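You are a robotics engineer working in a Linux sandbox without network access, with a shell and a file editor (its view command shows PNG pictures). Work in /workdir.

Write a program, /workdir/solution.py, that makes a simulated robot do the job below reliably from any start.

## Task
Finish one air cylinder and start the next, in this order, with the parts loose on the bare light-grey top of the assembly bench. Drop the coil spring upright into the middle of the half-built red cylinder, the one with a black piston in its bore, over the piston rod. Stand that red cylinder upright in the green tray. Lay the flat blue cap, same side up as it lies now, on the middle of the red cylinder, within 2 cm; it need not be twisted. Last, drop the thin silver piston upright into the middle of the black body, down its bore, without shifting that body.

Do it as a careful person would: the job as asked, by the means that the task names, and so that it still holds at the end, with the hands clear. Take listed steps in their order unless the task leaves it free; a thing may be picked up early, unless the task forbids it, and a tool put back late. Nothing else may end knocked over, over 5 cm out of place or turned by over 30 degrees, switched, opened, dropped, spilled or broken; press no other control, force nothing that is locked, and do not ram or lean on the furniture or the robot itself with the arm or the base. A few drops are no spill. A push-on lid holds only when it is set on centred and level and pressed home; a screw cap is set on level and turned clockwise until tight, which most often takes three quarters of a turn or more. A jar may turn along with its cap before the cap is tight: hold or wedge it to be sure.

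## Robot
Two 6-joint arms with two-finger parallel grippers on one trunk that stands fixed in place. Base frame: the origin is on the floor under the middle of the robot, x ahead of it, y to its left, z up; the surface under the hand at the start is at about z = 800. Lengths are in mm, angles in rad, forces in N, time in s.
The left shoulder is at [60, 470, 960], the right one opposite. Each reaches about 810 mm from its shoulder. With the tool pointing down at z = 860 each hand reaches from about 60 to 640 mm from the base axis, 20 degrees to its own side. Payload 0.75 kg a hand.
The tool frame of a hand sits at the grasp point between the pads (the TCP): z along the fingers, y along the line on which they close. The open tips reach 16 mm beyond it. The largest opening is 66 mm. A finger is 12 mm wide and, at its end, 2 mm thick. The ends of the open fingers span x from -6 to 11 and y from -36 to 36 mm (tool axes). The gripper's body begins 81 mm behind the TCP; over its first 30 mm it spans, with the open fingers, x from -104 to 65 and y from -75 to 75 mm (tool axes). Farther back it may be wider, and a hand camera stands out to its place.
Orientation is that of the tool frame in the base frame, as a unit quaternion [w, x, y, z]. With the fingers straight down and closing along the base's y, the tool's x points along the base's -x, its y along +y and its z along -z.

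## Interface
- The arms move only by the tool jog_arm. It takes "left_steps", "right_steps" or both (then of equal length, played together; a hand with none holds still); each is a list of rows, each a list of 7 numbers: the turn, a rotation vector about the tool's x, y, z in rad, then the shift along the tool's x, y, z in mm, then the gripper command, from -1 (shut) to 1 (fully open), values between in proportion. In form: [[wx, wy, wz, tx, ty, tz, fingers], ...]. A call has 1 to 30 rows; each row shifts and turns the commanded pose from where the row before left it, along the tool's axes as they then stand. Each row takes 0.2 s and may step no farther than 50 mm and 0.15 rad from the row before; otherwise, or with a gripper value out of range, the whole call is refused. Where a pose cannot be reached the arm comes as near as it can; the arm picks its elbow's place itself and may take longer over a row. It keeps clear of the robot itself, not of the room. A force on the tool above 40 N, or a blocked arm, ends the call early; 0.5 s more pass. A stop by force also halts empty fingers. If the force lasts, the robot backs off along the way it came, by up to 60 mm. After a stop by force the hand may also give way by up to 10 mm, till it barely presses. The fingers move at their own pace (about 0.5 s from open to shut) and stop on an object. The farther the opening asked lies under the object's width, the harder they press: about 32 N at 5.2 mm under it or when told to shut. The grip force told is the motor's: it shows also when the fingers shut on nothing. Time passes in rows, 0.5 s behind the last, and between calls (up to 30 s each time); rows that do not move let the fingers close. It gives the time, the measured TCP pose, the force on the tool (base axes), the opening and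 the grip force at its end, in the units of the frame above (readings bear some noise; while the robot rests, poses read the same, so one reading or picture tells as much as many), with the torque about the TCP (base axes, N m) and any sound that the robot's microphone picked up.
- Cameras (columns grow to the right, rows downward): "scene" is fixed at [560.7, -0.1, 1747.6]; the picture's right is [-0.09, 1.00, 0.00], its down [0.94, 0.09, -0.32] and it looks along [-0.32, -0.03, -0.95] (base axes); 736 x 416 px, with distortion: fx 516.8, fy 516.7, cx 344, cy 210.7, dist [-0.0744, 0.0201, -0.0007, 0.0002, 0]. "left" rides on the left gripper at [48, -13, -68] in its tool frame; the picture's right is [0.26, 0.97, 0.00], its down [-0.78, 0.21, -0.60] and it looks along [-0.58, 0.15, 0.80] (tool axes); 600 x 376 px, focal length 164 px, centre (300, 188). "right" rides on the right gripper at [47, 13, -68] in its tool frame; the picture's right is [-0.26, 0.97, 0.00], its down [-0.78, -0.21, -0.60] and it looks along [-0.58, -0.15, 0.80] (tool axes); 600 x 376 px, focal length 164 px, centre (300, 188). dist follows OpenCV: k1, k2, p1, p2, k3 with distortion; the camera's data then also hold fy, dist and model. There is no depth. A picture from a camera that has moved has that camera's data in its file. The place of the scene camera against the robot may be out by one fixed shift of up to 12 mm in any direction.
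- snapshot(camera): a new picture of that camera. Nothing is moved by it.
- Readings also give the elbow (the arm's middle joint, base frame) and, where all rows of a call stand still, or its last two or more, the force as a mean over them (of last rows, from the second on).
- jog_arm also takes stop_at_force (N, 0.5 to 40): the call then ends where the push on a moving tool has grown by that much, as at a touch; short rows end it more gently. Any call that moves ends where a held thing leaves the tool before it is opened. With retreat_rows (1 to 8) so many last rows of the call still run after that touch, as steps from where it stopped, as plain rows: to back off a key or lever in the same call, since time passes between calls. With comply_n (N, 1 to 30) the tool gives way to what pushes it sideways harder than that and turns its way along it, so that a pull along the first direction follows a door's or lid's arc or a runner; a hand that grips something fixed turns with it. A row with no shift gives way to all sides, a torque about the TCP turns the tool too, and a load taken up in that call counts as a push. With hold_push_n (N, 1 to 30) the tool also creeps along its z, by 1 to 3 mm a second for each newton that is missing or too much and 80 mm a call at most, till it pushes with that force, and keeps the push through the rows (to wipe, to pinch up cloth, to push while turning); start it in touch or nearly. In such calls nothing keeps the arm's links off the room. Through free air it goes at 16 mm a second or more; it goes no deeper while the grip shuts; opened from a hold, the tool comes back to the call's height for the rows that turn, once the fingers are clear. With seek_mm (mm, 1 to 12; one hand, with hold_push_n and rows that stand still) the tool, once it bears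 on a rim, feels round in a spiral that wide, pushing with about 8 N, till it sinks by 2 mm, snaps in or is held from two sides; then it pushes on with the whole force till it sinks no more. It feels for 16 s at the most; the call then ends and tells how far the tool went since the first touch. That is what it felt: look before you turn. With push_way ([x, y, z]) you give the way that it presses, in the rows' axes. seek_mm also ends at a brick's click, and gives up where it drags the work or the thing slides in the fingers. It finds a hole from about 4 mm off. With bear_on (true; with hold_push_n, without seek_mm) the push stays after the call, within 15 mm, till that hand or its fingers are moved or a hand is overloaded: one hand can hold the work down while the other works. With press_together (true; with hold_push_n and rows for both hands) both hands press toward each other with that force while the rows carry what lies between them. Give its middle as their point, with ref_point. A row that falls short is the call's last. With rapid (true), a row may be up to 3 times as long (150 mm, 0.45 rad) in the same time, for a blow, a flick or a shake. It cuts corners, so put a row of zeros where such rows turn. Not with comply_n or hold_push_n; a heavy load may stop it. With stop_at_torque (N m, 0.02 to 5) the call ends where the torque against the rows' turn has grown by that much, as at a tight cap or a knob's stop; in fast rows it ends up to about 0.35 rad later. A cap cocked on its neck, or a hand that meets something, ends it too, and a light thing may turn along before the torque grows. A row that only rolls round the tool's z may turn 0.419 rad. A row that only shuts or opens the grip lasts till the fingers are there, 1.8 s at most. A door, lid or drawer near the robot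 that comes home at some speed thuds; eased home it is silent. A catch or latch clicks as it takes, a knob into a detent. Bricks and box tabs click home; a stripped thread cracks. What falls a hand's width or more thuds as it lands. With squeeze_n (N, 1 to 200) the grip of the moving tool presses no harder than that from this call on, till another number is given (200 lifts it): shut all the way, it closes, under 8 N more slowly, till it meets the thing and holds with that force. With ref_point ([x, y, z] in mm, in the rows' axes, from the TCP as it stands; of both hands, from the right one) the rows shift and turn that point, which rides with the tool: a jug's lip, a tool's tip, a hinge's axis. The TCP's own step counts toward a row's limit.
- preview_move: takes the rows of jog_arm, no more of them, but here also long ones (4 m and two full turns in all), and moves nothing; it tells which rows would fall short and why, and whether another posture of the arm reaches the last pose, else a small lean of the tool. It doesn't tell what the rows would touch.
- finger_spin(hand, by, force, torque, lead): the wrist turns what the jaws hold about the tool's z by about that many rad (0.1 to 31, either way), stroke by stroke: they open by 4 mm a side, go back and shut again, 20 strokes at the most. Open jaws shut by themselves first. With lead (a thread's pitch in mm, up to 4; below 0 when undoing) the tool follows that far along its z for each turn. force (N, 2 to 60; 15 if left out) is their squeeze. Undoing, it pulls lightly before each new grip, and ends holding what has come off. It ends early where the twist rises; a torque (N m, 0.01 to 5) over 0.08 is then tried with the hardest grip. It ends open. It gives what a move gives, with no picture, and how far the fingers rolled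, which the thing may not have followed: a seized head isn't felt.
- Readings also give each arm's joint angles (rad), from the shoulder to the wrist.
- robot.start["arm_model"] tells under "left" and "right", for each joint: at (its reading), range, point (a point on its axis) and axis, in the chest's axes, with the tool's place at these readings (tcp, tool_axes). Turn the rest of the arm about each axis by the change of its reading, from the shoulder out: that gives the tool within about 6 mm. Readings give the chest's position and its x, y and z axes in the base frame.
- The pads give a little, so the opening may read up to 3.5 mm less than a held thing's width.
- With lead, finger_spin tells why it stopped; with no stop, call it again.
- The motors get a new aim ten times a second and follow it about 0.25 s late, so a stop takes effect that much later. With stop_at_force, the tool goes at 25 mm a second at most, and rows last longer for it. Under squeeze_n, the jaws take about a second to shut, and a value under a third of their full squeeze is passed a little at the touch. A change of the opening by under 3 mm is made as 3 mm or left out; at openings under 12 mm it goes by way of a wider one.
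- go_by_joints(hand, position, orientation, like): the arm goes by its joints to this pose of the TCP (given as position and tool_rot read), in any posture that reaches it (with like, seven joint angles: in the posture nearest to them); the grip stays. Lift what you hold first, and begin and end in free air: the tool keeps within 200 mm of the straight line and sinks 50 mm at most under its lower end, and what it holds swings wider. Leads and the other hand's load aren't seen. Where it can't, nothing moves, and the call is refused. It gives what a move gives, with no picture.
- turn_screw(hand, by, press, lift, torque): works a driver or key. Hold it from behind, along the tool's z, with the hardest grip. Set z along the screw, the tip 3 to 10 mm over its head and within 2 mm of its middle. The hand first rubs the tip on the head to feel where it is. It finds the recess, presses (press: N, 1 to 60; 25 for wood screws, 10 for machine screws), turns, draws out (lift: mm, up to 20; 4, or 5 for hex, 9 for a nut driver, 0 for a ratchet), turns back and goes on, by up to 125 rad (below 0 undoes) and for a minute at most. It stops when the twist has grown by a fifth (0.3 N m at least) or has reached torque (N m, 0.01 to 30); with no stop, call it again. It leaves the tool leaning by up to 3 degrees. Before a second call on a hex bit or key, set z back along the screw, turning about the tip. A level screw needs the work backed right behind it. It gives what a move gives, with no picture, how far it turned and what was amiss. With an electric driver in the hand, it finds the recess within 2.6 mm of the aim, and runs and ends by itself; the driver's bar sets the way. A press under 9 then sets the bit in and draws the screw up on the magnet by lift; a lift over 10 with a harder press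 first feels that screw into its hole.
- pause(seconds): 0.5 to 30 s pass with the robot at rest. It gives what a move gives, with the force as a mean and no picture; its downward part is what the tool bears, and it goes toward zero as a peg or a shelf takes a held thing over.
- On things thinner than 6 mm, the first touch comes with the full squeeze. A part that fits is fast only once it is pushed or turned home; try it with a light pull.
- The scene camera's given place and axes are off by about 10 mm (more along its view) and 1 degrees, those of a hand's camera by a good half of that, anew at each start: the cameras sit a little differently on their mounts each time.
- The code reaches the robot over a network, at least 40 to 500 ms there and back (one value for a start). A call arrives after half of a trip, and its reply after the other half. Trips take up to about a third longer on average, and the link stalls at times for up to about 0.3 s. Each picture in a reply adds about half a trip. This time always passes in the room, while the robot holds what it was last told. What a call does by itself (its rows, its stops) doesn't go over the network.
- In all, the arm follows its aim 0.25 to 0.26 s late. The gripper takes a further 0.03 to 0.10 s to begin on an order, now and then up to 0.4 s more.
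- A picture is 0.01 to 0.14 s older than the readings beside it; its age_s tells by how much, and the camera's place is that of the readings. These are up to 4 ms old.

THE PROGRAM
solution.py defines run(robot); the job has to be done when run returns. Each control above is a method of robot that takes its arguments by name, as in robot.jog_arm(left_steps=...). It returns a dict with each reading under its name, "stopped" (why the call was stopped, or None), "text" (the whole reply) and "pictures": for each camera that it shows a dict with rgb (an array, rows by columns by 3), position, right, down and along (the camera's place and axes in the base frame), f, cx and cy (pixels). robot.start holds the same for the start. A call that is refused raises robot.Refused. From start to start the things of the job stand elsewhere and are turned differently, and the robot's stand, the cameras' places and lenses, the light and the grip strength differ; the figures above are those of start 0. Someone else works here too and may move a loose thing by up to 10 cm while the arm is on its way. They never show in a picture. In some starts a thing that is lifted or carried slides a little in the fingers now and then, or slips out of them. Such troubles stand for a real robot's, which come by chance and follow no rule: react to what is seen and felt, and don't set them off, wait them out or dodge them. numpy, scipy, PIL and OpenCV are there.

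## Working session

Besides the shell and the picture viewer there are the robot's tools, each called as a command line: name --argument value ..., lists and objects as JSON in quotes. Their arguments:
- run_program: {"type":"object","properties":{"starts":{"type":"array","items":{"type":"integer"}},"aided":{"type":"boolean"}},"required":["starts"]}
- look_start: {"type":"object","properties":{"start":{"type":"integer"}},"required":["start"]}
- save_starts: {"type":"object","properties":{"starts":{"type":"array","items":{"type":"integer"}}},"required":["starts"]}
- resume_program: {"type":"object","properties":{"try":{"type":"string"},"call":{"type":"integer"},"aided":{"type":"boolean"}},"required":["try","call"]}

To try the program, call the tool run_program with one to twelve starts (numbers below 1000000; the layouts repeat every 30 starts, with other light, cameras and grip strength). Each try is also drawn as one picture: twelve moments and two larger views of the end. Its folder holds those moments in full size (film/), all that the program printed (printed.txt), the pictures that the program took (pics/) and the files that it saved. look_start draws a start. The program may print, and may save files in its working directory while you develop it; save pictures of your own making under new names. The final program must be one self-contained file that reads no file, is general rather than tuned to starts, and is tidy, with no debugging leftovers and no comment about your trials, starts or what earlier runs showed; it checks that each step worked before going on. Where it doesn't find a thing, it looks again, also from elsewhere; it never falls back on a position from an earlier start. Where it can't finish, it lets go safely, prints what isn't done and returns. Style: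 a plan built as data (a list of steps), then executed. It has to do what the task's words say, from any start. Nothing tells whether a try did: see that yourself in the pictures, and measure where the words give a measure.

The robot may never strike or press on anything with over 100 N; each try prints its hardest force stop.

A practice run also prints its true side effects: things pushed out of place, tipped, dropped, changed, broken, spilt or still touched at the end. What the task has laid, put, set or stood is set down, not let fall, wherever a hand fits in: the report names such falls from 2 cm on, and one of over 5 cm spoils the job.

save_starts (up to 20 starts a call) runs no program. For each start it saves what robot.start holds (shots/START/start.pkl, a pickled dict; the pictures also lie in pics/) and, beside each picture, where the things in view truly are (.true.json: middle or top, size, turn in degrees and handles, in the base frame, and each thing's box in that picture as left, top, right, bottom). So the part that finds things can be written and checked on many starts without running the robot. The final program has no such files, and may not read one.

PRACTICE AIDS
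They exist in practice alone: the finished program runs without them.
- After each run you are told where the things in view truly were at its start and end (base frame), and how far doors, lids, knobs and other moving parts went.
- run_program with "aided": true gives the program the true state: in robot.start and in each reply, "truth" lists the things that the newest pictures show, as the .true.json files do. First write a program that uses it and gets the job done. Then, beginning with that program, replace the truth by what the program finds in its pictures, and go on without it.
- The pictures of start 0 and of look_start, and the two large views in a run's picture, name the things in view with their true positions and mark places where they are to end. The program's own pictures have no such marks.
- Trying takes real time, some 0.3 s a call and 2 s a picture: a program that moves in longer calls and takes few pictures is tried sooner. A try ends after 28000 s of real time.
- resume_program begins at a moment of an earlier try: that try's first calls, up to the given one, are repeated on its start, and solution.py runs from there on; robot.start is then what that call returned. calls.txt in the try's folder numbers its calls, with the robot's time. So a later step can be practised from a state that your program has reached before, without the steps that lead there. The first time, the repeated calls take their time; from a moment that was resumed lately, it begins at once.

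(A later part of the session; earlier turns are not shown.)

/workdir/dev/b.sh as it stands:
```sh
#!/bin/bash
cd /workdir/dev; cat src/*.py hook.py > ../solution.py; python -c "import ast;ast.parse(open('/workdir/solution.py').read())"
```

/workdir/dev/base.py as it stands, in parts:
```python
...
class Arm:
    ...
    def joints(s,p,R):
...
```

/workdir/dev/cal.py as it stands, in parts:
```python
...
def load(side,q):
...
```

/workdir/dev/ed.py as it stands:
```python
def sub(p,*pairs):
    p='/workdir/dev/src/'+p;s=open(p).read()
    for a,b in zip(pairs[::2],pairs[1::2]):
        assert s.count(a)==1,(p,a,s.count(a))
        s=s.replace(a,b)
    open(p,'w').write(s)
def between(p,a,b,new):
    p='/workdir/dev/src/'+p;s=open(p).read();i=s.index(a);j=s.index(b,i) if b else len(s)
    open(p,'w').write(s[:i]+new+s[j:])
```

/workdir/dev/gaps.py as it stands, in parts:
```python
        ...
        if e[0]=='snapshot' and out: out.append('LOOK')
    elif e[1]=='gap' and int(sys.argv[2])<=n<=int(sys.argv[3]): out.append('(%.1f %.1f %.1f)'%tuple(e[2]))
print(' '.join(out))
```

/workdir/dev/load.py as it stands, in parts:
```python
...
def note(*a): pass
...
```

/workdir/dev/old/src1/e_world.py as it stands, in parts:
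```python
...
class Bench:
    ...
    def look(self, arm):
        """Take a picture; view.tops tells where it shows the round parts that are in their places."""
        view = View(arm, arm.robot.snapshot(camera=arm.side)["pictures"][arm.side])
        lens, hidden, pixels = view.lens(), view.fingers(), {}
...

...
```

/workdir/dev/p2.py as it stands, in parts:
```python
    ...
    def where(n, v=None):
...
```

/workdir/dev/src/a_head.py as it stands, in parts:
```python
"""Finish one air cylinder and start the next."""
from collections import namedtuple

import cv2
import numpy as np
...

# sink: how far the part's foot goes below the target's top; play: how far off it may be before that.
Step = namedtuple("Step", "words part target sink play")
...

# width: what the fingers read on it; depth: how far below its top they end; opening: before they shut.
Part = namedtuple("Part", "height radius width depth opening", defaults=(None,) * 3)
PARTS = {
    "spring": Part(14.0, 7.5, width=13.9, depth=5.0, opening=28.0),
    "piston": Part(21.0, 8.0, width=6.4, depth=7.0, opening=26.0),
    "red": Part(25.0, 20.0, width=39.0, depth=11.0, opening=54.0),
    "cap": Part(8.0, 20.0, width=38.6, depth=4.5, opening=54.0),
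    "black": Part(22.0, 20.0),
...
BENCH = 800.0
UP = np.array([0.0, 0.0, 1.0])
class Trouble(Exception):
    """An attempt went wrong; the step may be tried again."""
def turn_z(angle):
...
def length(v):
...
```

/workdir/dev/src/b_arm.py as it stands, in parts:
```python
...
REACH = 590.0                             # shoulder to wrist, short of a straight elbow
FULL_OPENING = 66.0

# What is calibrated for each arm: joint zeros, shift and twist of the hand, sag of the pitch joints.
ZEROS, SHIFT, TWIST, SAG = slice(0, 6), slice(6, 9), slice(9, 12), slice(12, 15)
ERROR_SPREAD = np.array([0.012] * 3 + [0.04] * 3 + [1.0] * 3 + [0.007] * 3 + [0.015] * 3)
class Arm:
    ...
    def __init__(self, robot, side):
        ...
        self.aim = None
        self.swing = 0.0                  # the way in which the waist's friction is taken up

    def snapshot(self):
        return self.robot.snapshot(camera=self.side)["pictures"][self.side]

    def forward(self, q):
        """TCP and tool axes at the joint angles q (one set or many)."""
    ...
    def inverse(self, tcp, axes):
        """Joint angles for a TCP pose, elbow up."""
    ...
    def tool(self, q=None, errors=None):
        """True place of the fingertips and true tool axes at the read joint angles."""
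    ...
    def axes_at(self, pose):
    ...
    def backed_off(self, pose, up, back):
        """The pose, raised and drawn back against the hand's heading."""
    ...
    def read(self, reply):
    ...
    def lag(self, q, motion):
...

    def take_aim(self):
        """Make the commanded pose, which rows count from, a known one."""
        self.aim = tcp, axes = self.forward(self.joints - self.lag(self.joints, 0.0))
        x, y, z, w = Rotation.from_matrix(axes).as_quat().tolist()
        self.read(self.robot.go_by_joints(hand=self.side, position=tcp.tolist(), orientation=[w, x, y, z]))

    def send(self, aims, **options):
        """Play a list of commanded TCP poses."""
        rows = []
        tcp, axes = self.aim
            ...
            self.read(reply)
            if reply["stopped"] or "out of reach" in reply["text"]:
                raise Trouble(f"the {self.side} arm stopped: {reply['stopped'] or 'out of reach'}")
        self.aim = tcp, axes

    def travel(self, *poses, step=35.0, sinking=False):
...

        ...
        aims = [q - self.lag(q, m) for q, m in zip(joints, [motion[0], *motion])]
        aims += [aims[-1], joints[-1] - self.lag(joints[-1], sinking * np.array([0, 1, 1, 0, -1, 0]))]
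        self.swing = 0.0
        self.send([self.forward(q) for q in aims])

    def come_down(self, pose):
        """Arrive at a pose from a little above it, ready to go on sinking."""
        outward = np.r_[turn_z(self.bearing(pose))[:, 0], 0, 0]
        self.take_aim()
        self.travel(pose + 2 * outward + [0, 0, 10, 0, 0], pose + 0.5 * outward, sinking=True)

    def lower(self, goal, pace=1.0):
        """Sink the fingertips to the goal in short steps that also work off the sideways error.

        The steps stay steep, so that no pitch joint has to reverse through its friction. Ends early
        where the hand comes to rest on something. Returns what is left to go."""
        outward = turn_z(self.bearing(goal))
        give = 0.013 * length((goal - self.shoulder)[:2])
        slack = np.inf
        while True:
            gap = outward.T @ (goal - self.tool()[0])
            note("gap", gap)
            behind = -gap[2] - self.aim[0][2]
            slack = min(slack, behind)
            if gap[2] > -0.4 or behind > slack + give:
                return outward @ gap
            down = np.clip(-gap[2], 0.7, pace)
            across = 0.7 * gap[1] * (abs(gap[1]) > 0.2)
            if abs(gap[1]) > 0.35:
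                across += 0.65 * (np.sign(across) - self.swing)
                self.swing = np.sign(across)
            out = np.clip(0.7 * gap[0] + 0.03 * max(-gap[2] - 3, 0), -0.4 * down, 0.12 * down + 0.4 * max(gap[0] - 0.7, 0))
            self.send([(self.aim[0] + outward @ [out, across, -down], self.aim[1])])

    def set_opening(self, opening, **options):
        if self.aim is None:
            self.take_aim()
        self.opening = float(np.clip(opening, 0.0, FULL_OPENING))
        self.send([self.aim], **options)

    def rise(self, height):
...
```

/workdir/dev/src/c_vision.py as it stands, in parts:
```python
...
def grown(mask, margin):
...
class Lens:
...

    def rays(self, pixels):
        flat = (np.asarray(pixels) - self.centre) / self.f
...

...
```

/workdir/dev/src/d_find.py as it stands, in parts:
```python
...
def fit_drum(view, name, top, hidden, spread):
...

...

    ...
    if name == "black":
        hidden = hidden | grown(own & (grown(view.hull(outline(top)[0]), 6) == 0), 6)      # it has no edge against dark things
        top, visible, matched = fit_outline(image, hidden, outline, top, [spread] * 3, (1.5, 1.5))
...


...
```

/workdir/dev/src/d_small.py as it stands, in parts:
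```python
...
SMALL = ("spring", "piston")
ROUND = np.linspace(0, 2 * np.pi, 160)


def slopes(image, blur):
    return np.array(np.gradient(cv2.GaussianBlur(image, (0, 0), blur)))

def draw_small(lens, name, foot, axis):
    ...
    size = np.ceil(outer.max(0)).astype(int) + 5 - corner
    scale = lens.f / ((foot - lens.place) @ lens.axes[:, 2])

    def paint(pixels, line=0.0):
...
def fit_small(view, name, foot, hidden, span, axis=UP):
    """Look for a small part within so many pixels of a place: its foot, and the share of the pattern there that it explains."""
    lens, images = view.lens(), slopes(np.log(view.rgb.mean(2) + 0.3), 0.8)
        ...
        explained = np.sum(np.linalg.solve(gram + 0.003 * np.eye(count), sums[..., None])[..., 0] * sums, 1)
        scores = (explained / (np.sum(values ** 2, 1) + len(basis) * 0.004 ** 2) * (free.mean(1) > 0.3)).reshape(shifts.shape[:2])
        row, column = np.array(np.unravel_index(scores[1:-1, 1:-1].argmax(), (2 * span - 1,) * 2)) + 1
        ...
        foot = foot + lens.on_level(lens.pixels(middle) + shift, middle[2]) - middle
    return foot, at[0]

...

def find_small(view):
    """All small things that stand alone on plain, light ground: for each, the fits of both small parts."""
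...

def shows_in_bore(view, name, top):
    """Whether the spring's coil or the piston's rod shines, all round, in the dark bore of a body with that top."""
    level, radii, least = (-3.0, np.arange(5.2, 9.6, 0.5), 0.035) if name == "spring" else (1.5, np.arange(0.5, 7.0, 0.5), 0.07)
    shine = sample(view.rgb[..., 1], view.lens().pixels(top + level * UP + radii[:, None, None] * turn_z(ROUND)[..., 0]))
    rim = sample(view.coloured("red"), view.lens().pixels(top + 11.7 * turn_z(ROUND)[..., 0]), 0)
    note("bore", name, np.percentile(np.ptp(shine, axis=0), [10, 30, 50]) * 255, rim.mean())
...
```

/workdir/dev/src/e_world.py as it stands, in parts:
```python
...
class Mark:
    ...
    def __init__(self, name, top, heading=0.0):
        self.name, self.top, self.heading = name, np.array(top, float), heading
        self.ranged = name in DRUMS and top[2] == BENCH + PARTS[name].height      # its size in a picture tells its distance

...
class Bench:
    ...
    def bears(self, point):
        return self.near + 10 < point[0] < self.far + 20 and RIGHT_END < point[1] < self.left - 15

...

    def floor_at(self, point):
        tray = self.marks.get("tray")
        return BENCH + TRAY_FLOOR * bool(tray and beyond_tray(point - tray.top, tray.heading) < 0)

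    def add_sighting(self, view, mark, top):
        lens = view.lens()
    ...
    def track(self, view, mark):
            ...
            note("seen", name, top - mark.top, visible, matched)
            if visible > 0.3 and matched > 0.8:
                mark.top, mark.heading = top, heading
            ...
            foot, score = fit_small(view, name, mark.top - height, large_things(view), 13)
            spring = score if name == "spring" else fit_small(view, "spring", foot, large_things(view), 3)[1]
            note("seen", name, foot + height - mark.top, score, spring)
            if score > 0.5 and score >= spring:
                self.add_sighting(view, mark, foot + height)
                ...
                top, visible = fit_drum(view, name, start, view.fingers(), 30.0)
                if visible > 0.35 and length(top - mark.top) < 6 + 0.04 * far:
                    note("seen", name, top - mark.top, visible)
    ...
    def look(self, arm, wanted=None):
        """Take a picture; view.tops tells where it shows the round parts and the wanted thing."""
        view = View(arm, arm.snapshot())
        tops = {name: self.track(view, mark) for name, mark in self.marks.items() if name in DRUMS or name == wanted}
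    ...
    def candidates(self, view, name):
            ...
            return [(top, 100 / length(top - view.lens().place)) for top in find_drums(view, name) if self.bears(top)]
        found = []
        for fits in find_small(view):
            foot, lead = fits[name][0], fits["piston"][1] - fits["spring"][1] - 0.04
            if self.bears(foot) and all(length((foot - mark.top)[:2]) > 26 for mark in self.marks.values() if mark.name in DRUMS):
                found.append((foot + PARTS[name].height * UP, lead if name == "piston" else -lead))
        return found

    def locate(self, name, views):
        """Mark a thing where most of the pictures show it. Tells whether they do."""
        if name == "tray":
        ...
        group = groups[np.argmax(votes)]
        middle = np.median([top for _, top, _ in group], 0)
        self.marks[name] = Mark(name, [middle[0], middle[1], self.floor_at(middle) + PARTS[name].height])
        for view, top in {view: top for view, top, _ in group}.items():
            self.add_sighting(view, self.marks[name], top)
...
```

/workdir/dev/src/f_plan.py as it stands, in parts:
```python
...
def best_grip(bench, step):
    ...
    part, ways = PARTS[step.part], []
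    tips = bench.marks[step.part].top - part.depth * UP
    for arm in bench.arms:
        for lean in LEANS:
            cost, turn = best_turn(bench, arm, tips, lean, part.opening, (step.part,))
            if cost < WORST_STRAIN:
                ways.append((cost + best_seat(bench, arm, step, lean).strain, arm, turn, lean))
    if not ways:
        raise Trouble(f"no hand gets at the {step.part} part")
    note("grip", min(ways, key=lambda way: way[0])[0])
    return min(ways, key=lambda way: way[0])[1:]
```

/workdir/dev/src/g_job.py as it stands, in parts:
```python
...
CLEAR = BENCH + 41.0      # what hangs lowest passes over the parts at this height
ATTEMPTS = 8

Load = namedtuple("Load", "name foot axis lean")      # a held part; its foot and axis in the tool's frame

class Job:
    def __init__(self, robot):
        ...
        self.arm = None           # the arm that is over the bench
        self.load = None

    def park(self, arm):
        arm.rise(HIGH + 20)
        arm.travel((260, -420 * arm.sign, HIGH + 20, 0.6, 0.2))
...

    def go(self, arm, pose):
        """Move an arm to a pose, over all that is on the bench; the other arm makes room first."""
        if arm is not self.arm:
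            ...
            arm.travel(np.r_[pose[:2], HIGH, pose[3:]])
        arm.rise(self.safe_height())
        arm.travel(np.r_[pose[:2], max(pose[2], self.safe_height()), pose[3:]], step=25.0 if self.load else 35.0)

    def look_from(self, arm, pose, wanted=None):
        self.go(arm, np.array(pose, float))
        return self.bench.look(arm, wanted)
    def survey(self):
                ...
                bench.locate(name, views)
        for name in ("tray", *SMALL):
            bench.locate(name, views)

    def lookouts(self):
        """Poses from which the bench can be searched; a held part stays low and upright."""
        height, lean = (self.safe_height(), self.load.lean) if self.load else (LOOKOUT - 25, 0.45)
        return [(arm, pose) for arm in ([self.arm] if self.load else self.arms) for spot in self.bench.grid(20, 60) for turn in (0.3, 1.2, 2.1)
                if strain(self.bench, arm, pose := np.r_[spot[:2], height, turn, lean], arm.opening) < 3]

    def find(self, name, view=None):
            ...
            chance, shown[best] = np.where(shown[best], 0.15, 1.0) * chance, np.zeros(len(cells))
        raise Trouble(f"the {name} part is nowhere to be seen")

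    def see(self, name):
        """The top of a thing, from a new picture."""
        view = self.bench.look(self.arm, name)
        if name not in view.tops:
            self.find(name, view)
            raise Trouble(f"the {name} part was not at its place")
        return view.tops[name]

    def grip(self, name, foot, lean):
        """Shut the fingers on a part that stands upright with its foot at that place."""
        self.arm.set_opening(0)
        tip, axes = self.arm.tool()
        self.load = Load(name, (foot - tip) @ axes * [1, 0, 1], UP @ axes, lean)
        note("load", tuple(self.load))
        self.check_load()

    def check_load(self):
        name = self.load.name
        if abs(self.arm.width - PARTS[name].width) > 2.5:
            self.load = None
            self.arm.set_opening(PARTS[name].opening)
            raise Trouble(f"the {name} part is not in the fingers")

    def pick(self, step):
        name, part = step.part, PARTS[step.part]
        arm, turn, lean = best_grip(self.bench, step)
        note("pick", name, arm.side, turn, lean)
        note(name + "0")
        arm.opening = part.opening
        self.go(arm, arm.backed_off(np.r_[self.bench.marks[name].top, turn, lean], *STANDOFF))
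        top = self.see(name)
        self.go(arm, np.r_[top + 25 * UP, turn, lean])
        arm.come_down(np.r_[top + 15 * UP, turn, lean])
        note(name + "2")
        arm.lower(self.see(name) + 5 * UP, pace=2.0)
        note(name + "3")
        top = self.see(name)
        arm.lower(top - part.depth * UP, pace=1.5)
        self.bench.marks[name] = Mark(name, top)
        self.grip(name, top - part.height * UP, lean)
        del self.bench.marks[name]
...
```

```bash
cd /workdir/dev && cp -r src old/src_016 && python - <<'E'
from ed import *
sub('d_find.py','''grown(own & (grown(view.hull(outline(top)[0]), 6) == 0), 6)      # it has no edge against dark things''','''grown(own > hidden | grown(view.hull(outline(top)[0]), 6), 6)      # it has no edge against dark things''')
between('d_small.py','def find_small','def shows_in_bore','''def stands_free(view, foot, hidden):
    """How surely (0 to 1) a small thing stands there on the plain bench, and not just a corner of a larger one."""
    lens, grey = view.lens(), view.rgb.mean(2)
    outline = lens.pixels(foot + np.concatenate([radius * CIRCLE + height * UP for radius, height in ((8, 0), (7.5, 14), (3.5, 21))]))
    body, scale = grown(view.hull(outline), 1), lens.scale(foot)
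    band = grown(body, int(7 * scale + 2.5)) > grown(body, int(3 * scale + 1.5)) | view.fingers(3)
    free = (body > hidden).sum() / max(body.sum(), 1) * sample(np.ones_like(grey), outline, 0).mean()
    if free < 0.6 or not band.any():
        return 0.0
    light, gradient = np.percentile(grey[band], 80), slopes(np.log(grey + 0.3), 1.0)
    plain = np.mean(np.abs(grey[band] / light - 1) < 0.16)
    weak, strong = np.linalg.eigvalsh(gradient[:, body > hidden] @ gradient[:, body > hidden].T) / (body > hidden).sum()
    rounded, bright = weak > 0.3 * strong, np.percentile(grey[body > 0], 10) > 0.22 * light
    distinct = np.sqrt(weak + strong) > 1.8 * np.percentile(np.hypot(*gradient)[band], 70)
    return free * plain ** 2 if plain > 0.42 and rounded and bright and distinct else 0.0


def find_small(view):
    """All small things that stand on plain, light ground: for each, the fits of both small parts and how sure it is."""
    lens, hidden = view.lens(), large_things(view)
    down, across = slopes(np.log(view.rgb.mean(2) + 0.3), 1.0) * (hidden == 0)
    a, b, c = (cv2.GaussianBlur(product, (0, 0), 3.5) for product in (across * across, across * down, down * down))
    busy = np.sqrt(np.maximum((a + c) / 2 - np.hypot((a - c) / 2, b), 0))
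    peaks = np.argwhere((busy == ndimage.maximum_filter(busy, 19)) & (hidden == 0) & (busy > 0.009))[:, ::-1]
    for (column, row), place in zip(peaks, lens.on_level(peaks, BENCH + 6)):
        if length(place - lens.place) < 370 and busy[row, column] > 5 * np.median(sample(busy, lens.pixels(place + 32 * CIRCLE))):
            piston = fit_small(view, "piston", place - 6 * UP, hidden, 9)
            spring = max((fit_small(view, "spring", foot, hidden, span) for foot, span in ((place - 6 * UP, 9), (piston.foot, 4))),
                         key=lambda fit: fit.score)
            best = max(spring, piston, key=lambda fit: fit.score)
            if best.score > 0.5 and (sure := stands_free(view, best.foot, hidden)):
                yield spring, piston, sure


''')
sub('d_small.py','''ROUND = np.linspace(0, 2 * np.pi, 160)
''','''ROUND = np.linspace(0, 2 * np.pi, 160)
CIRCLE = turn_z(ROUND)[..., 0]

Fit = namedtuple("Fit", "foot score")      # score: the share of the picture's pattern there that the part explains
''','''    scale = lens.f / ((foot - lens.place) @ lens.axes[:, 2])
''','''    scale = lens.scale(foot)
''','''within so many pixels of a place: its foot, and the share of the pattern there that it explains."""''','''within so many pixels of a place."""''',
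'return foot, at[0]','return Fit(foot, at[0])','(free.mean(1) > 0.3)','(free.mean(1) > 0.45)',
'radii[:, None, None] * turn_z(ROUND)[..., 0]','radii[:, None, None] * CIRCLE','11.7 * turn_z(ROUND)[..., 0]','11.7 * CIRCLE')
sub('c_vision.py','''    def rays(self''','''    def scale(self, point):
        """Pixels for each mm at that point."""
        return self.f / max((point - self.place) @ self.axes[:, 2], 30.0)

    def rays(self''')
between('e_world.py','        found = []\n        for fits','    def locate','''        found = []
        for spring, piston, sure in find_small(view):
            lead = piston.score - spring.score - 0.05
            foot, vote = (piston.foot, sure * lead) if name == "piston" else (spring.foot, -sure * lead)
            if self.bears(foot) and all(length((foot - mark.top)[:2]) > 26 for mark in self.marks.values() if mark.name in DRUMS):
                found.append((foot + PARTS[name].height * UP, vote))
        return found

''')
sub('e_world.py','self.near + 10 < point[0] < self.far + 20 and RIGHT_END < point[1] < self.left - 15','self.near < point[0] < self.far + 15 and RIGHT_END < point[1] < self.left',
'''            spring = score if name == "spring" else fit_small(view, "spring", foot, large_things(view), 3)[1]
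            note("seen", name, foot + height - mark.top, score, spring)
            if score > 0.5 and score >= spring:''','''            rival = 0.0 if name == "spring" else fit_small(view, "spring", foot, large_things(view), 3).score
            note("seen", name, foot + height - mark.top, score, rival)
            if score > max(0.45, rival + 0.07):''','visible > 0.35 and','visible > 0.3 and',
'''    def floor_at(self, point):
        tray = self.marks.get("tray")
''','''    def floor_at(self, point, name):
        """The height of a part's foot when it stands at that place."""
        tray, red = self.marks.get("tray"), self.marks.get("red")
        if name == "cap" and red and length((point - red.top)[:2]) < 25:
            return red.top[2] - 2
''','self.floor_at(middle)','self.floor_at(middle, name)')

# arm
sub('b_arm.py','''        self.swing = 0.0                  # the way in which the waist's friction is taken up
''','''        self.ways = np.zeros(2)           # the ways in which the friction of the wrist's roll and pitch is taken up
''','''    def snapshot(self):
        return self.robot.snapshot(camera=self.side)["pictures"][self.side]

''','','''sinking * np.array([0, 1, 1, 0, -1, 0]))]
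        self.swing = 0.0
        self.send([self.forward(q) for q in aims])
''','''sinking * np.array([0, 1, 0, 0, -1, 0]))]
        self.ways = sinking * np.array([0.0, -1.0])
        self.send([self.forward(q) for q in aims])
        if length(self.tool()[0] - self.tool(joints[-1])[0]) > 20:
            self.aim = None
            raise Trouble(f"the {self.side} arm fell short")
''','''            if reply["stopped"] or "out of reach" in reply["text"]:
                raise Trouble(f"the {self.side} arm stopped: {reply['stopped'] or 'out of reach'}")''','''            if reply["stopped"]:
                raise Trouble(f"the {self.side} arm stopped ({reply['stopped']})")''')
sub('e_world.py','View(arm, arm.snapshot())','View(arm, arm.robot.snapshot(camera=arm.side)["pictures"][arm.side])')
between('b_arm.py','    def take_aim','    def send','''    def take_aim(self):
        """Make the commanded pose, which rows count from, a known one."""
        tcp, axes = self.forward(self.joints - self.lag(self.joints, 0.0))
        x, y, z, w = Rotation.from_matrix(axes).as_quat().tolist()
        with suppress(self.robot.Refused):      # then the reckoned one has to do
            self.read(self.robot.go_by_joints(hand=self.side, position=tcp.tolist(), orientation=[w, x, y, z]))
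        self.aim = tcp, axes

''')
between('b_arm.py','    def come_down','    def set_opening','''    def come_down(self, pose):
        """Arrive at a pose from a little above it, ready to go on sinking."""
        self.take_aim()
        self.travel(pose + [0, 0, 10, 0, 0], pose, sinking=True)

    def lower(self, goal, pace=1.5, play=np.inf):
        """Sink the fingertips to the goal in short steps, and end sideways within the play of it.

        The shoulder alone sinks and the wrist's light joints steer, so that no heavy joint has to reverse
        through its friction. Tells whether the hand came to rest on something on the way."""
        aim, slack, trims = self.inverse(*self.aim), np.inf, 0
        while True:
            tip = self.tool()[0]
            gap, levers = goal - tip, (self.tool(self.joints + 1e-4 * np.eye(6))[0] - tip) / 1e-4
            slack = min(slack, aim[1] - self.joints[1])
            push = aim[1] - self.joints[1] - slack
            note("gap", gap, push)
            if push > SHOULDER_GIVE:
                aim[1] -= push
                self.send([self.forward(aim)])
                return True
            arrived = gap[2] > -0.5
            trims += arrived
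            if arrived and (length(gap[:2]) < play or trims > 8):
                return False
            sink = 0.0 if arrived else np.clip(-gap[2], 0.7, pace) / -levers[1, 2]
            wrist = levers[3:5, :2]
            turn = wrist @ np.clip(gap - sink * levers[1], -3, 3)[:2] / (length(wrist) ** 2 + 30 ** 2)
            ways = np.where(np.abs(turn) * length(wrist) > 0.25, np.sign(turn), self.ways)
            turn = 0.7 * turn * (turn * ways > 0) + WRIST_FRICTION * (ways - self.ways)
            aim += [0, sink, 0, *turn, -turn[0] * np.cos(aim[4])]
            self.ways = ways
            self.send([self.forward(aim)])

''')
sub('b_arm.py','''FULL_OPENING = 66.0
''','''FULL_OPENING = 66.0
SHOULDER_GIVE = 0.012                     # a sinking shoulder that falls further behind than this is held up
WRIST_FRICTION = np.array([0.0016, 0.0025])
''')
sub('a_head.py','from collections import namedtuple\n','from collections import namedtuple\nfrom contextlib import suppress\n',
'width=13.9, depth=5.0','width=13.9, depth=7.0','width=6.4, depth=7.0','width=6.4, depth=11.0','width=39.0, depth=11.0','width=39.0, depth=13.0')
between('a_head.py','# sink: how far','# width:','''# play: how far off its target's middle a part may be; sink: how far it is fed into a bore before it is dropped
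# (None: it is lowered till it rests).
Step = namedtuple("Step", "words part target play sink", defaults=(None,))
PLAN = [
    Step("drop the coil spring into the red cylinder", "spring", "red", play=0.6, sink=4.0),
    Step("stand the red cylinder in the green tray", "red", "tray", play=4.0),
    Step("lay the blue cap on the red cylinder", "cap", "red", play=0.6),
    Step("drop the thin piston into the black body", "piston", "black", play=0.4, sink=6.0),
]

''')
# planner
sub('f_plan.py','''    tips = bench.marks[step.part].top - part.depth * UP
''','''    tips = bench.marks[step.part].top - part.depth * UP
    stack = [name for name, mark in bench.marks.items() if length((mark.top - tips)[:2]) < 25]
''','part.opening, (step.part,))','part.opening, stack)','''    if not ways:
        raise Trouble(f"no hand gets at the {step.part} part")
    note("grip", min(ways, key=lambda way: way[0])[0])
    return min(ways, key=lambda way: way[0])[1:]
''','''    note("grip", min([way[0] for way in ways], default=0))
    return min(ways, key=lambda way: way[0])[1:] if ways else None
''')
# job
sub('g_job.py','''Load = namedtuple("Load", "name foot axis lean")      # a held part; its foot and axis in the tool's frame''','''Load = namedtuple("Load", "name foot lean")      # a held part, its foot in the tool's frame, and the lean that keeps it upright''',
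'''        self.load = None

    def park''','''        self.load = None
        self.dice = np.random.default_rng(0)

    def park''','''for spot in self.bench.grid(20, 60) for turn in (0.3, 1.2, 2.1)
                if strain''','''for spot in self.bench.grid(20, 60)
                for turn in np.array([0.2, 1.0, 1.8]) + self.dice.uniform(0, 0.6)
                if strain''')
between('g_job.py','    def see(self',None,'''    def see(self, name):
        """A new picture that shows the thing at its mark."""
        view = self.bench.look(self.arm, name)
        if name not in view.tops:
            self.find(name, view)
            raise Trouble(f"the {name} part was not at its place")
        return view

    def pick(self, step):
        name, part = step.part, PARTS[step.part]
        if not (grip := best_grip(self.bench, step)):
            self.find(name)
            raise Trouble(f"no hand gets at the {name} part")
        arm, turn, lean = grip
        note("pick", name, arm.side, turn, lean)
        note(name + "0")
        self.go(arm, arm.backed_off(np.r_[self.bench.marks[name].top, turn, lean], *STANDOFF), part.opening)
        top = self.see(name).tops[name]
        self.go(arm, np.r_[top + 25 * UP, turn, lean])
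        arm.come_down(np.r_[top + 15 * UP, turn, lean])
        note(name + "2")
        arm.lower(self.see(name).tops[name] + 6 * UP, pace=2.5, play=1.0)
        note(name + "3")
        top = self.see(name).tops[name]
        arm.lower(top - part.depth * UP, play=1.0)
        if arm.tool()[0][2] > top[2] - part.depth / 2:
            raise Trouble(f"the fingers did not get down round the {name} part")
        self.bench.marks[name] = Mark(name, top)
        arm.set_opening(0)
        if abs(arm.width - part.width) > 2.5:
            arm.set_opening(max(part.opening, arm.width + 9))
            raise Trouble(f"the fingers missed the {name} part")
        del self.bench.marks[name]
        tip, axes = arm.tool()
        self.load = Load(name, (top - part.height * UP - tip) @ axes * [1, 0, 1], lean)
        note("load", (name, self.load.foot, UP @ axes, lean))
        note(name + "4"); self.bench.look(arm)
        arm.rise(self.safe_height())

    def check_load(self):
        """Notice a part that has left the fingers; it is then looked for under them."""
        if self.load and self.arm.width < PARTS[self.load.name].width / 2:
            name, self.load = self.load.name, None
            self.bench.expect(name, self.arm.tool()[0])
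            raise Trouble(f"the {name} part slipped out of the fingers")

    def measure_load(self, view):
        """Follow a round part that slides in the fingers."""
        (tip, axes), name = self.arm.tool(), self.load.name
        if name in DRUMS:
            height = PARTS[name].height * UP
            top, visible = fit_drum(view, name, tip + axes @ self.load.foot + height, view.fingers(), 10.0)
            note("slide", name, top - height - tip - axes @ self.load.foot, visible)
            if visible > 0.5:
                self.load = self.load._replace(foot=(top - height - tip) @ axes)

    def set_down(self, step, seat):
        """Carry the load to its seat, line it up, lower it and let go."""
        arm, bench, name = self.arm, self.bench, step.part
        play, sink = (step.play, step.sink) if seat.on else (4.0, None)

        def pose(height):
            stance = np.r_[base + seat.offset + height * UP, seat.turn, self.load.lean]
            return stance - np.r_[arm.axes_at(stance) @ self.load.foot, 0, 0]

        def tips(height):
            return base + seat.offset + height * UP - arm.tool()[1] @ self.load.foot

        base = bench.marks[seat.on].top if seat.on else np.zeros(3)
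        note("seat", tuple(seat))
        self.go(arm, arm.backed_off(pose(-20), *STANDOFF))
        note(name + "6")
        if seat.on:
            view = self.see(seat.on)
            base = view.tops[seat.on]
            self.measure_load(view)
        self.go(arm, pose(24))
        arm.come_down(pose(17))
        arm.lower(tips(11), pace=2.5, play=2 * play)
        for _ in range(5):
            note(name + "7")
            base = self.see(seat.on).tops[seat.on] if sink else base      # a round load hides its seat
            note("gate", tips(3) - arm.tool()[0])
            if arm.lower(tips(3), play=play) or not sink:
                break
            note(name + "8")
            base = self.see(seat.on).tops[seat.on]
            note("gate", tips(3) - arm.tool()[0])
            if length((tips(3) - arm.tool()[0])[:2]) < play + 0.2:
                break
        rests = arm.lower(tips(-(sink or 10.0)), pace=1.0)
        note("end", tips(0) - arm.tool()[0], rests)
        note(name + "9"); self.bench.look(arm)
        self.check_load()
        if not sink and not rests:
            raise Trouble(f"nothing bears the {name} part")
        arm.set_opening(arm.width + 9)
        above, self.load = pose(30), None
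        bench.expect(name, base + seat.offset)
        if seat.on in DRUMS:
            bench.marks[seat.on] = Mark(seat.on, base)
        arm.travel(above, step=12.0)
        note(name + "A")

    def look_down_on(self, name):
        """Bring an open hand over a thing and take a picture that shows it."""
        tips = self.bench.marks[name].top + 35 * UP
        if self.arm and length(self.arm.tool()[0] - tips) < 25:
            self.arm.set_opening(FULL_OPENING)
        else:
            ways = [(*best_turn(self.bench, arm, tips, lean, FULL_OPENING, ()), lean, arm) for arm in self.arms for lean in LEANS[::2]]
            _, turn, lean, arm = min(ways, key=lambda way: way[0] + (way[3] is not self.arm))
            self.go(arm, np.r_[tips, turn, lean], FULL_OPENING)
        return self.see(name)

    def has_arrived(self, step):
        """Look whether the step's part sits where it should."""
        marks = self.bench.marks
        if step.part in SMALL:
            view = self.look_down_on(step.target)
            arrived = shows_in_bore(view, step.part, view.tops[step.target])
            del marks[step.part]
            return arrived
        offset = self.look_down_on(step.part).tops[step.part] - marks[step.target].top
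        return beyond_tray(offset, marks["tray"].heading) < -20 if step.target == "tray" else length(offset[:2]) < 10

    def advance(self, step):
        """Do the next thing that a step needs. Tells whether the step is done."""
        self.check_load()
        marks = self.bench.marks
        for name in (step.target,) if self.load else (step.target, step.part):
            if name not in marks:
                self.find(name)
        if self.load:
            self.set_down(step, best_seat(self.bench, self.arm, step, self.load.lean))
        elif self.bench.is_over(step.part, step.target) and self.has_arrived(step):
            return True
        elif step.part in marks:
            self.pick(step)
        return False

    def let_go(self, step):
        """Put a part that is still held down on the bench, and take the hand away."""
        for _ in range(3):
            with suppress(Trouble):
                self.check_load()
                if self.load:
                    self.set_down(step, best_seat(self.bench, self.arm, step, self.load.lean, direct=False))
                if self.arm:
                    self.park(self.arm)
                return


def persist(words, action):
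    """Repeat an action till it tells that it is done. Tells whether it did."""
    for _ in range(ATTEMPTS):
        try:
            if action():
                return True
        except Trouble as trouble:
            print(f"While trying to {words}: {trouble}.")
    return False


def run(robot):
    job, steps = Job(robot), list(PLAN)
    if persist("survey the bench", job.survey):
        while steps and persist(steps[0].words, lambda: job.advance(steps[0])):
            steps.pop(0)
    job.let_go(steps[0] if steps else None)
    for step in steps:
        print(f"Not done: {step.words}.")
''')
sub('g_job.py','ATTEMPTS = 8','ATTEMPTS = 16','''    def go(self, arm, pose):
        """Move an arm to a pose, over all that is on the bench; the other arm makes room first."""''','''    def go(self, arm, pose, opening=None):
        """Move an arm to a pose, over all that is on the bench; the other arm makes room first."""''',
'''        arm.rise(self.safe_height())
        arm.travel(np.r_[pose[:2], max(pose[2], self.safe_height()), pose[3:]], step=25.0 if self.load else 35.0)
''','''        arm.rise(self.safe_height())
        arm.opening = opening or arm.opening
        arm.travel(np.r_[pose[:2], max(pose[2], self.safe_height()), pose[3:]], step=25.0 if self.load else 35.0)
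        self.check_load()
''','''        for name in ("tray", *SMALL):
            bench.locate(name, views)
''','''        for name in ("tray", *SMALL):
            bench.locate(name, views)
        return True
''')
sub('e_world.py','''    def add_sighting''','''    def expect(self, name, point):
        """Mark a part that has been let go at or over that place."""
        self.marks[name] = Mark(name, [point[0], point[1], self.floor_at(point, name) + PARTS[name].height])

    def is_over(self, name, target):
        offset = self.marks[name].top - self.marks[target].top
        return beyond_tray(offset, self.marks[target].heading) < 0 if target == "tray" else length(offset[:2]) < 25

    def add_sighting''','''        middle = np.median([top for _, top, _ in group], 0)
        self.marks[name] = Mark(name, [middle[0], middle[1], self.floor_at(middle, name) + PARTS[name].height])
''','''        self.expect(name, np.median([top for _, top, _ in group], 0))
''')
E
sed -i "s/out.append('(%.1f %.1f %.1f)'%tuple(e\[2\]))/out.append('(%.1f %.1f %.1f|%d)'%(*e[2],1000*e[3]))/" gaps.py
./b.sh; cat t7.py
```

```text
from data import *
import time
for run in sys.argv[1:] or RUNS:
    t=time.time();arms,V=views(run);V=[v for v in V if v.tag=='survey'];B=Bench(list(arms.values()));B.measure_outline(V[:2]);o=[B.near,B.far,B.left]
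    for a in arms.values(): calibrate_mount([v for v in V if v.arm is a])
    for _ in range(2):
        B.marks,B.sightings={},[];B.measure_outline(V)
        for n in DRUMS: B.locate(n,V)
    for n in ('tray',*SMALL): B.locate(n,V)
    t1=time.time()
    print(run,np.array(o),np.array([B.near,B.far,B.left]),' '.join(f'{n}:{np.round((m.top-V[-1].T[n])[:2])}' for n,m in B.marks.items()),'%.0f'%((np.degrees(B.marks['tray'].heading)-V[-1].full['tray']['yaw']+90)%180-90) if 'tray' in B.marks else None)
    for st in PLAN:
        if st.target in B.marks:
            a,tu,le=best_grip(B,st);s=best_seat(B,a,st,le);print('  ',st.part,a.side[0],'%.1f %.2f'%(tu,le),'-> %.1f %s %.0f %.1f'%(s.strain,s.on,length(s.offset),s.turn),end=';')
    print(' t %.0f %.0f'%(t1-t,time.time()-t1))
```

```bash
cd /workdir/dev && python - <<'E'
from ed import *
between('g_job.py','        for _ in range(5):\n            note(name + "7")','        rests = arm','''        for trim in range(6):
            note(name + ("8" if trim else "7"))
            base = self.see(seat.on).tops[seat.on] if sink else base      # a round load hides its seat
            note("gate", tips(3) - arm.tool()[0])
            if trim and miss() < play + 0.2 or arm.lower(tips(3), play=play):
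                break
        if miss() > play + 2:
            raise Trouble(f"the {name} part does not line up")
''')
sub('g_job.py','''        base = bench.marks[seat.on].top if''','''        def miss():
            return length((tips(0) - arm.tool()[0])[:2])

        base = bench.marks[seat.on].top if''','''            arrived = shows_in_bore(view, step.part, view.tops[step.target])
            del marks[step.part]
            return arrived
''','''            if shows_in_bore(view, step.part, view.tops[step.target]):
                del marks[step.part]
                return True
            self.find(step.part, view)
            return False
''','''        raise Trouble(f"the {name} part is nowhere to be seen")''','''        if last:
            bench.marks[name] = last
        raise Trouble(f"the {name} part is nowhere to be seen")''','''        elif step.part in marks:
            self.pick(step)''','''        else:
            self.pick(step)''','''        marks = self.bench.marks
        for name in (step.target,) if self.load else (step.target, step.part):
            if name not in marks:''','''        for name in (step.target,) if self.load else (step.target, step.part):
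            if name not in self.bench.marks:''')
sub('e_world.py','top[2] == BENCH + PARTS[name].height ','np.isclose(top[2], BENCH + PARTS[name].height) ')
E
./b.sh; python t7.py 016_start50 016_start51 016_start53 013_start5
```

```text
016_start50 [255. 588. 515.] [238. 564. 504.] red:[-2.  3.] black:[-4.  2.] cap:[-2.  3.] tray:[-3.  4.] spring:[-2.  2.] piston:[-3.  2.] -1
   spring l 0.3 0.35 -> 0.0 red 0 0.3;   red r 0.2 0.40 -> 0.1 tray 0 0.3;   cap r 0.3 0.40 -> 0.2 red 0 0.2;   piston l 0.3 0.45 -> 2.3 black 0 0.3; t 10 3
016_start51 [309. 652. 453.] [286. 618. 453.] red:[-6.  3.] black:[-6.  2.] cap:[-5.  3.] tray:[-4.  3.] spring:[-5.  1.] piston:[-4.  3.] 1
   spring r 0.2 0.55 -> 0.4 red 0 0.3;   red r 0.3 0.35 -> 0.0 tray 0 0.3;   cap r 0.3 0.35 -> 0.0 red 0 0.3;   piston l 0.3 0.60 -> 0.9 black 0 0.2; t 11 3
016_start53 [260. 588. 399.] [240. 566. 406.] red:[-0.  4.] black:[-2.  3.] cap:[1. 3.] tray:[1. 7.] spring:[-0.  4.] piston:[0. 2.] 2
   spring r 1.1 0.50 -> 0.3 red 0 0.3;   red r 0.3 0.35 -> 0.0 tray 0 0.3;   cap r 0.3 0.35 -> 0.0 red 0 0.3;   piston l 2.3 0.30 -> 0.0 black 0 0.3; t 8 3
013_start5 [240. 572. 374.] [234. 564. 402.] red:[-7. -2.] black:[-6. -3.] cap:[-8. -2.] tray:[-9. -2.] spring:[-6. -2.] piston:[-7. -2.] -0
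   spring l 0.3 0.35 -> 0.0 red 0 0.3;   red r 0.3 0.35 -> 0.0 tray 0 0.3;   cap r 0.3 0.35 -> 0.0 red 0 0.3;   piston l 0.3 0.35 -> 0.0 black 0 0.3; t 8 4
```

run_program --starts '[56,57,58,59]' --aided true

```text
start 56: the program ran to its end; ended at 319 s after 295 calls; force stops 0; side effects: none; picture: runs/017_start56/film.png
truly, at the start (base frame, mm): coil spring middle [483.0, -113.0, 807.0], turned 58.0 degrees; half-built cylinder middle [475.0, -158.0, 812.0], turned -90.0 degrees; finished tray top [507.0, -442.0, 803.0], turned -125.0 degrees; dispensed cylinder cap middle [331.0, -214.0, 804.0], turned -178.0 degrees; thin piston middle [430.0, -58.0, 810.0], turned -157.0 degrees; narrow-bore cylinder body middle [439.0, 97.0, 811.0], turned 91.0 degrees; wide piston middle [475.0, -158.0, 813.0], turned -105.0 degrees; gauge lever middle [657.0, -323.0, 940.0], turned to -0.0 degrees (shut 0.0, open 55.0); finished tray middle [507.0, -442.0, 807.0], turned -125.0 degrees; right signal plug middle [707.0, -38.0, 851.0], turned -90.0 degrees; gauge zero key middle [710.0, -367.0, 961.0], slid to -0.0 (shut 0.0, open 3.0); right signal cable middle [741.0, -11.0, 862.0]; gauge foot middle [708.0, -357.0, 848.0], slid to -0.0 (shut 0.0, open 58.0)
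truly, at the end (base frame, mm): half-built cylinder middle [511.0, -440.0, 816.0], turned -123.0 degrees; finished tray top [507.0, -442.0, 803.0], turned -125.0 degrees; dispensed cylinder cap middle [511.0, -440.0, 830.0], turned 142.0 degrees; thin piston middle [439.0, 97.0, 813.0], turned -135.0 degrees; narrow-bore cylinder body middle [439.0, 96.0, 811.0], turned 91.0 degrees; finished tray middle [507.0, -442.0, 807.0], turned -125.0 degrees; gauge lever middle [657.0, -323.0, 940.0], turned to -0.0 degrees (shut 0.0, open 55.0)
truly, parts that move: gauge lever turns from 0 (shut) to 55 (open) degrees: -0 at the start, -0 to -0 on the way, -0 at the end; gauge zero key slides from 0 (shut) to 3 (open) mm: -0 at the start, -0 to -0 on the way, -0 at the end; gauge foot slides from 0 (shut) to 58 (open) mm: -0 at the start, -0 to -0 on the way, -0 at the end; right plug front thumb screw turns from 0 (shut) to 270 (open) degrees: 0 at the start, 0 to 0 on the way, 0 at the end; right plug rear thumb screw turns from 0 (shut) to 270 (open) degrees: 0 at the start, 0 to 0 on the way, 0 at the end; leak tester guard turns from 0 (shut) to 100 (open) degrees: 0 at the start, 0 to 0 on the way, 0 at the end; test key slides from 0 (shut) to 3 (open) mm: -0 at the start, -0 to -0 on the way, -0 at the end; parts scale tare button slides from 0 (shut) to 2 (open) mm: -0 at the start, -0 to -0 on the way, -0 at the end
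calls 296 pics 42 cpu 19

start 57: the program ran to its end; ended at 441 s after 310 calls; force stops 0; side effects: none; picture: runs/017_start57/film.png
truly, at the start (base frame, mm): coil spring middle [508.0, 49.0, 807.0], turned -24.0 degrees; half-built cylinder middle [475.0, -1.0, 812.0], turned -90.0 degrees; finished tray top [448.0, -248.0, 803.0], turned 76.0 degrees; dispensed cylinder cap middle [347.0, -39.0, 804.0], turned -125.0 degrees; thin piston middle [465.0, 71.0, 810.0], turned -21.0 degrees; narrow-bore cylinder body middle [511.0, 165.0, 811.0], turned 148.0 degrees; finished tray middle [448.0, -248.0, 807.0], turned 76.0 degrees; wide piston middle [475.0, -1.0, 813.0], turned -105.0 degrees; right signal plug middle [707.0, -88.0, 851.0], turned -90.0 degrees; gauge lever middle [657.0, -373.0, 940.0], turned to -0.0 degrees (shut 0.0, open 55.0); left signal plug middle [707.0, 267.0, 851.0], turned -90.0 degrees; right signal cable middle [741.0, -61.0, 862.0]
truly, at the end (base frame, mm): half-built cylinder middle [454.0, -249.0, 816.0], turned -122.0 degrees; finished tray top [448.0, -248.0, 803.0], turned 76.0 degrees; dispensed cylinder cap middle [454.0, -249.0, 830.0], turned -169.0 degrees; thin piston middle [511.0, 165.0, 813.0], turned -19.0 degrees; narrow-bore cylinder body middle [510.0, 166.0, 811.0], turned 148.0 degrees; finished tray middle [448.0, -248.0, 807.0], turned 76.0 degrees; gauge lever middle [657.0, -373.0, 940.0], turned to -0.0 degrees (shut 0.0, open 55.0)
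truly, parts that move: gauge lever turns from 0 (shut) to 55 (open) degrees: -0 at the start, -0 to -0 on the way, -0 at the end; right plug front thumb screw turns from 0 (shut) to 270 (open) degrees: 0 at the start, 0 to 0 on the way, 0 at the end; gauge zero key slides from 0 (shut) to 3 (open) mm: -0 at the start, -0 to -0 on the way, -0 at the end; gauge foot slides from 0 (shut) to 58 (open) mm: -0 at the start, -0 to -0 on the way, -0 at the end; leak tester guard turns from 0 (shut) to 100 (open) degrees: 0 at the start, 0 to 0 on the way, 0 at the end; test key slides from 0 (shut) to 3 (open) mm: -0 at the start, -0 to -0 on the way, -0 at the end; right plug rear thumb screw turns from 0 (shut) to 270 (open) degrees: 0 at the start, 0 to 0 on the way, 0 at the end; spring shuttle slides from 0 (shut) to 76 (open) mm: 0 at the start, 0 to 0 on the way, 0 at the end
calls 311 pics 43 cpu 20

start 58: the program ran to its end; ended at 1509 s after 668 calls; force stops 0; side effects: none; picture: runs/017_start58/film.png
truly, at the start (base frame, mm): coil spring middle [455.0, 182.0, 807.0], turned -180.0 degrees; half-built cylinder middle [525.0, 151.0, 812.0], turned -90.0 degrees; finished tray top [584.0, -71.0, 803.0], turned -94.0 degrees; dispensed cylinder cap middle [354.0, 115.0, 804.0], turned -13.0 degrees; thin piston middle [449.0, 327.0, 810.0], turned -101.0 degrees; narrow-bore cylinder body middle [614.0, 277.0, 811.0], turned -97.0 degrees; wide piston middle [525.0, 151.0, 813.0], turned -105.0 degrees; finished tray middle [584.0, -71.0, 807.0], turned -94.0 degrees
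truly, at the end (base frame, mm): coil spring middle [522.0, 147.0, 815.0], turned -160.0 degrees; half-built cylinder middle [521.0, 149.0, 812.0], turned -87.0 degrees; finished tray top [584.0, -71.0, 803.0], turned -94.0 degrees; dispensed cylinder cap middle [354.0, 115.0, 804.0], turned -13.0 degrees; thin piston middle [449.0, 327.0, 810.0], turned -101.0 degrees; narrow-bore cylinder body middle [614.0, 277.0, 811.0], turned -97.0 degrees
truly, parts that move: gauge lever turns from 0 (shut) to 55 (open) degrees: -0 at the start, -0 to -0 on the way, -0 at the end; gauge foot slides from 0 (shut) to 58 (open) mm: -0 at the start, -0 to -0 on the way, -0 at the end; leak tester guard turns from 0 (shut) to 100 (open) degrees: 0 at the start, 0 to 0 on the way, 0 at the end; test key slides from 0 (shut) to 3 (open) mm: -0 at the start, -0 to -0 on the way, -0 at the end; parts scale tare button slides from 0 (shut) to 2 (open) mm: -0 at the start, -0 to -0 on the way, -0 at the end; left plug front thumb screw turns from 0 (shut) to 270 (open) degrees: 0 at the start, 0 to 0 on the way, 0 at the end; left plug rear thumb screw turns from 0 (shut) to 270 (open) degrees: 0 at the start, 0 to 0 on the way, 0 at the end; hold-down pad slides from 0 (shut) to 4 (open) mm: -0 at the start, -0 to -0 on the way, -0 at the end
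While trying to drop the coil spring into the red cylinder: the spring part was not at its place.
While trying to stand the red cylinder in the green tray: the tray part is nowhere to be seen.
While trying to stand the red cylinder in the green tray: the tray part is nowhere to be seen.
While trying to stand the red cylinder in the green tray: the tray part is nowhere to be seen.
While trying to stand the red cylinder in the green tray: the tray part is nowhere to be seen.
While trying to stand the red cylinder in the green tray: the tray part is nowhere to be seen.
While trying to stand the red cylinder in the green tray: the tray part is nowhere to be seen.
While trying to stand the red cylinder in the green tray: the tray part is nowhere to be seen.
While trying to stand the red cylinder in the green tray: the tray part is nowhere to be seen.
While trying to stand the red cylinder in the green tray: the tray part is nowhere to be seen.
While trying to stand the red cylinder in the green tray: the tray part is nowhere to be seen.
While trying to stand the red cylinder in the green tray: the tray part is nowhere to be seen.
While trying to stand the red cylinder in the green tray: the tray part is nowhere to be seen.
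While trying to stand the red cylinder in the green tray: the tray part is nowhere to be seen.
While trying to stand the red cylinder in the green tray: the tray part is nowhere to be seen.
While trying to stand the red cylinder in the green tray: the tray part is nowhere to be seen.
While trying to stand the red cylinder in the green tray: the tray part is nowhere to be seen.
Not done: stand the red cylinder in the green tray.
Not done: lay the blue cap on the red cylinder.
Not done: drop the thin piston into the black body.
calls 669 pics 213 cpu 111

start 59: the program ran to its end; ended at 330 s after 290 calls; force stops 0; side effects: none; picture: runs/017_start59/film.png
truly, at the start (base frame, mm): half-built cylinder middle [475.0, -123.0, 812.0], turned -90.0 degrees; finished tray top [471.0, -416.0, 803.0], turned -110.0 degrees; dispensed cylinder cap middle [308.0, -150.0, 804.0], turned -67.0 degrees; thin piston middle [371.0, 79.0, 810.0], turned -69.0 degrees; narrow-bore cylinder body middle [483.0, 73.0, 811.0], turned -173.0 degrees; wide piston middle [475.0, -123.0, 813.0], turned -105.0 degrees; finished tray middle [471.0, -416.0, 807.0], turned -110.0 degrees; gauge lever middle [657.0, -323.0, 940.0], turned to -0.0 degrees (shut 0.0, open 55.0); right signal plug middle [707.0, -38.0, 851.0], turned -90.0 degrees; right signal cable middle [741.0, -11.0, 862.0]
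truly, at the end (base frame, mm): half-built cylinder middle [472.0, -417.0, 816.0], turned -120.0 degrees; finished tray top [471.0, -416.0, 803.0], turned -110.0 degrees; dispensed cylinder cap middle [472.0, -417.0, 830.0], turned -112.0 degrees; thin piston middle [477.0, 75.0, 813.0], turned -50.0 degrees; narrow-bore cylinder body middle [478.0, 76.0, 811.0], turned -148.0 degrees; finished tray middle [471.0, -416.0, 807.0], turned -110.0 degrees; gauge lever middle [657.0, -323.0, 940.0], turned to -0.0 degrees (shut 0.0, open 55.0)
truly, parts that move: gauge lever turns from 0 (shut) to 55 (open) degrees: -0 at the start, -0 to -0 on the way, -0 at the end; right plug front thumb screw turns from 0 (shut) to 270 (open) degrees: 0 at the start, 0 to 0 on the way, 0 at the end; right plug rear thumb screw turns from 0 (shut) to 270 (open) degrees: 0 at the start, 0 to 0 on the way, 0 at the end; gauge foot slides from 0 (shut) to 58 (open) mm: -0 at the start, -0 to -0 on the way, -0 at the end; leak tester guard turns from 0 (shut) to 100 (open) degrees: 0 at the start, 0 to 0 on the way, 0 at the end; parts scale tare button slides from 0 (shut) to 2 (open) mm: -0 at the start, -0 to -0 on the way, -0 at the end
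calls 291 pics 43 cpu 18
```

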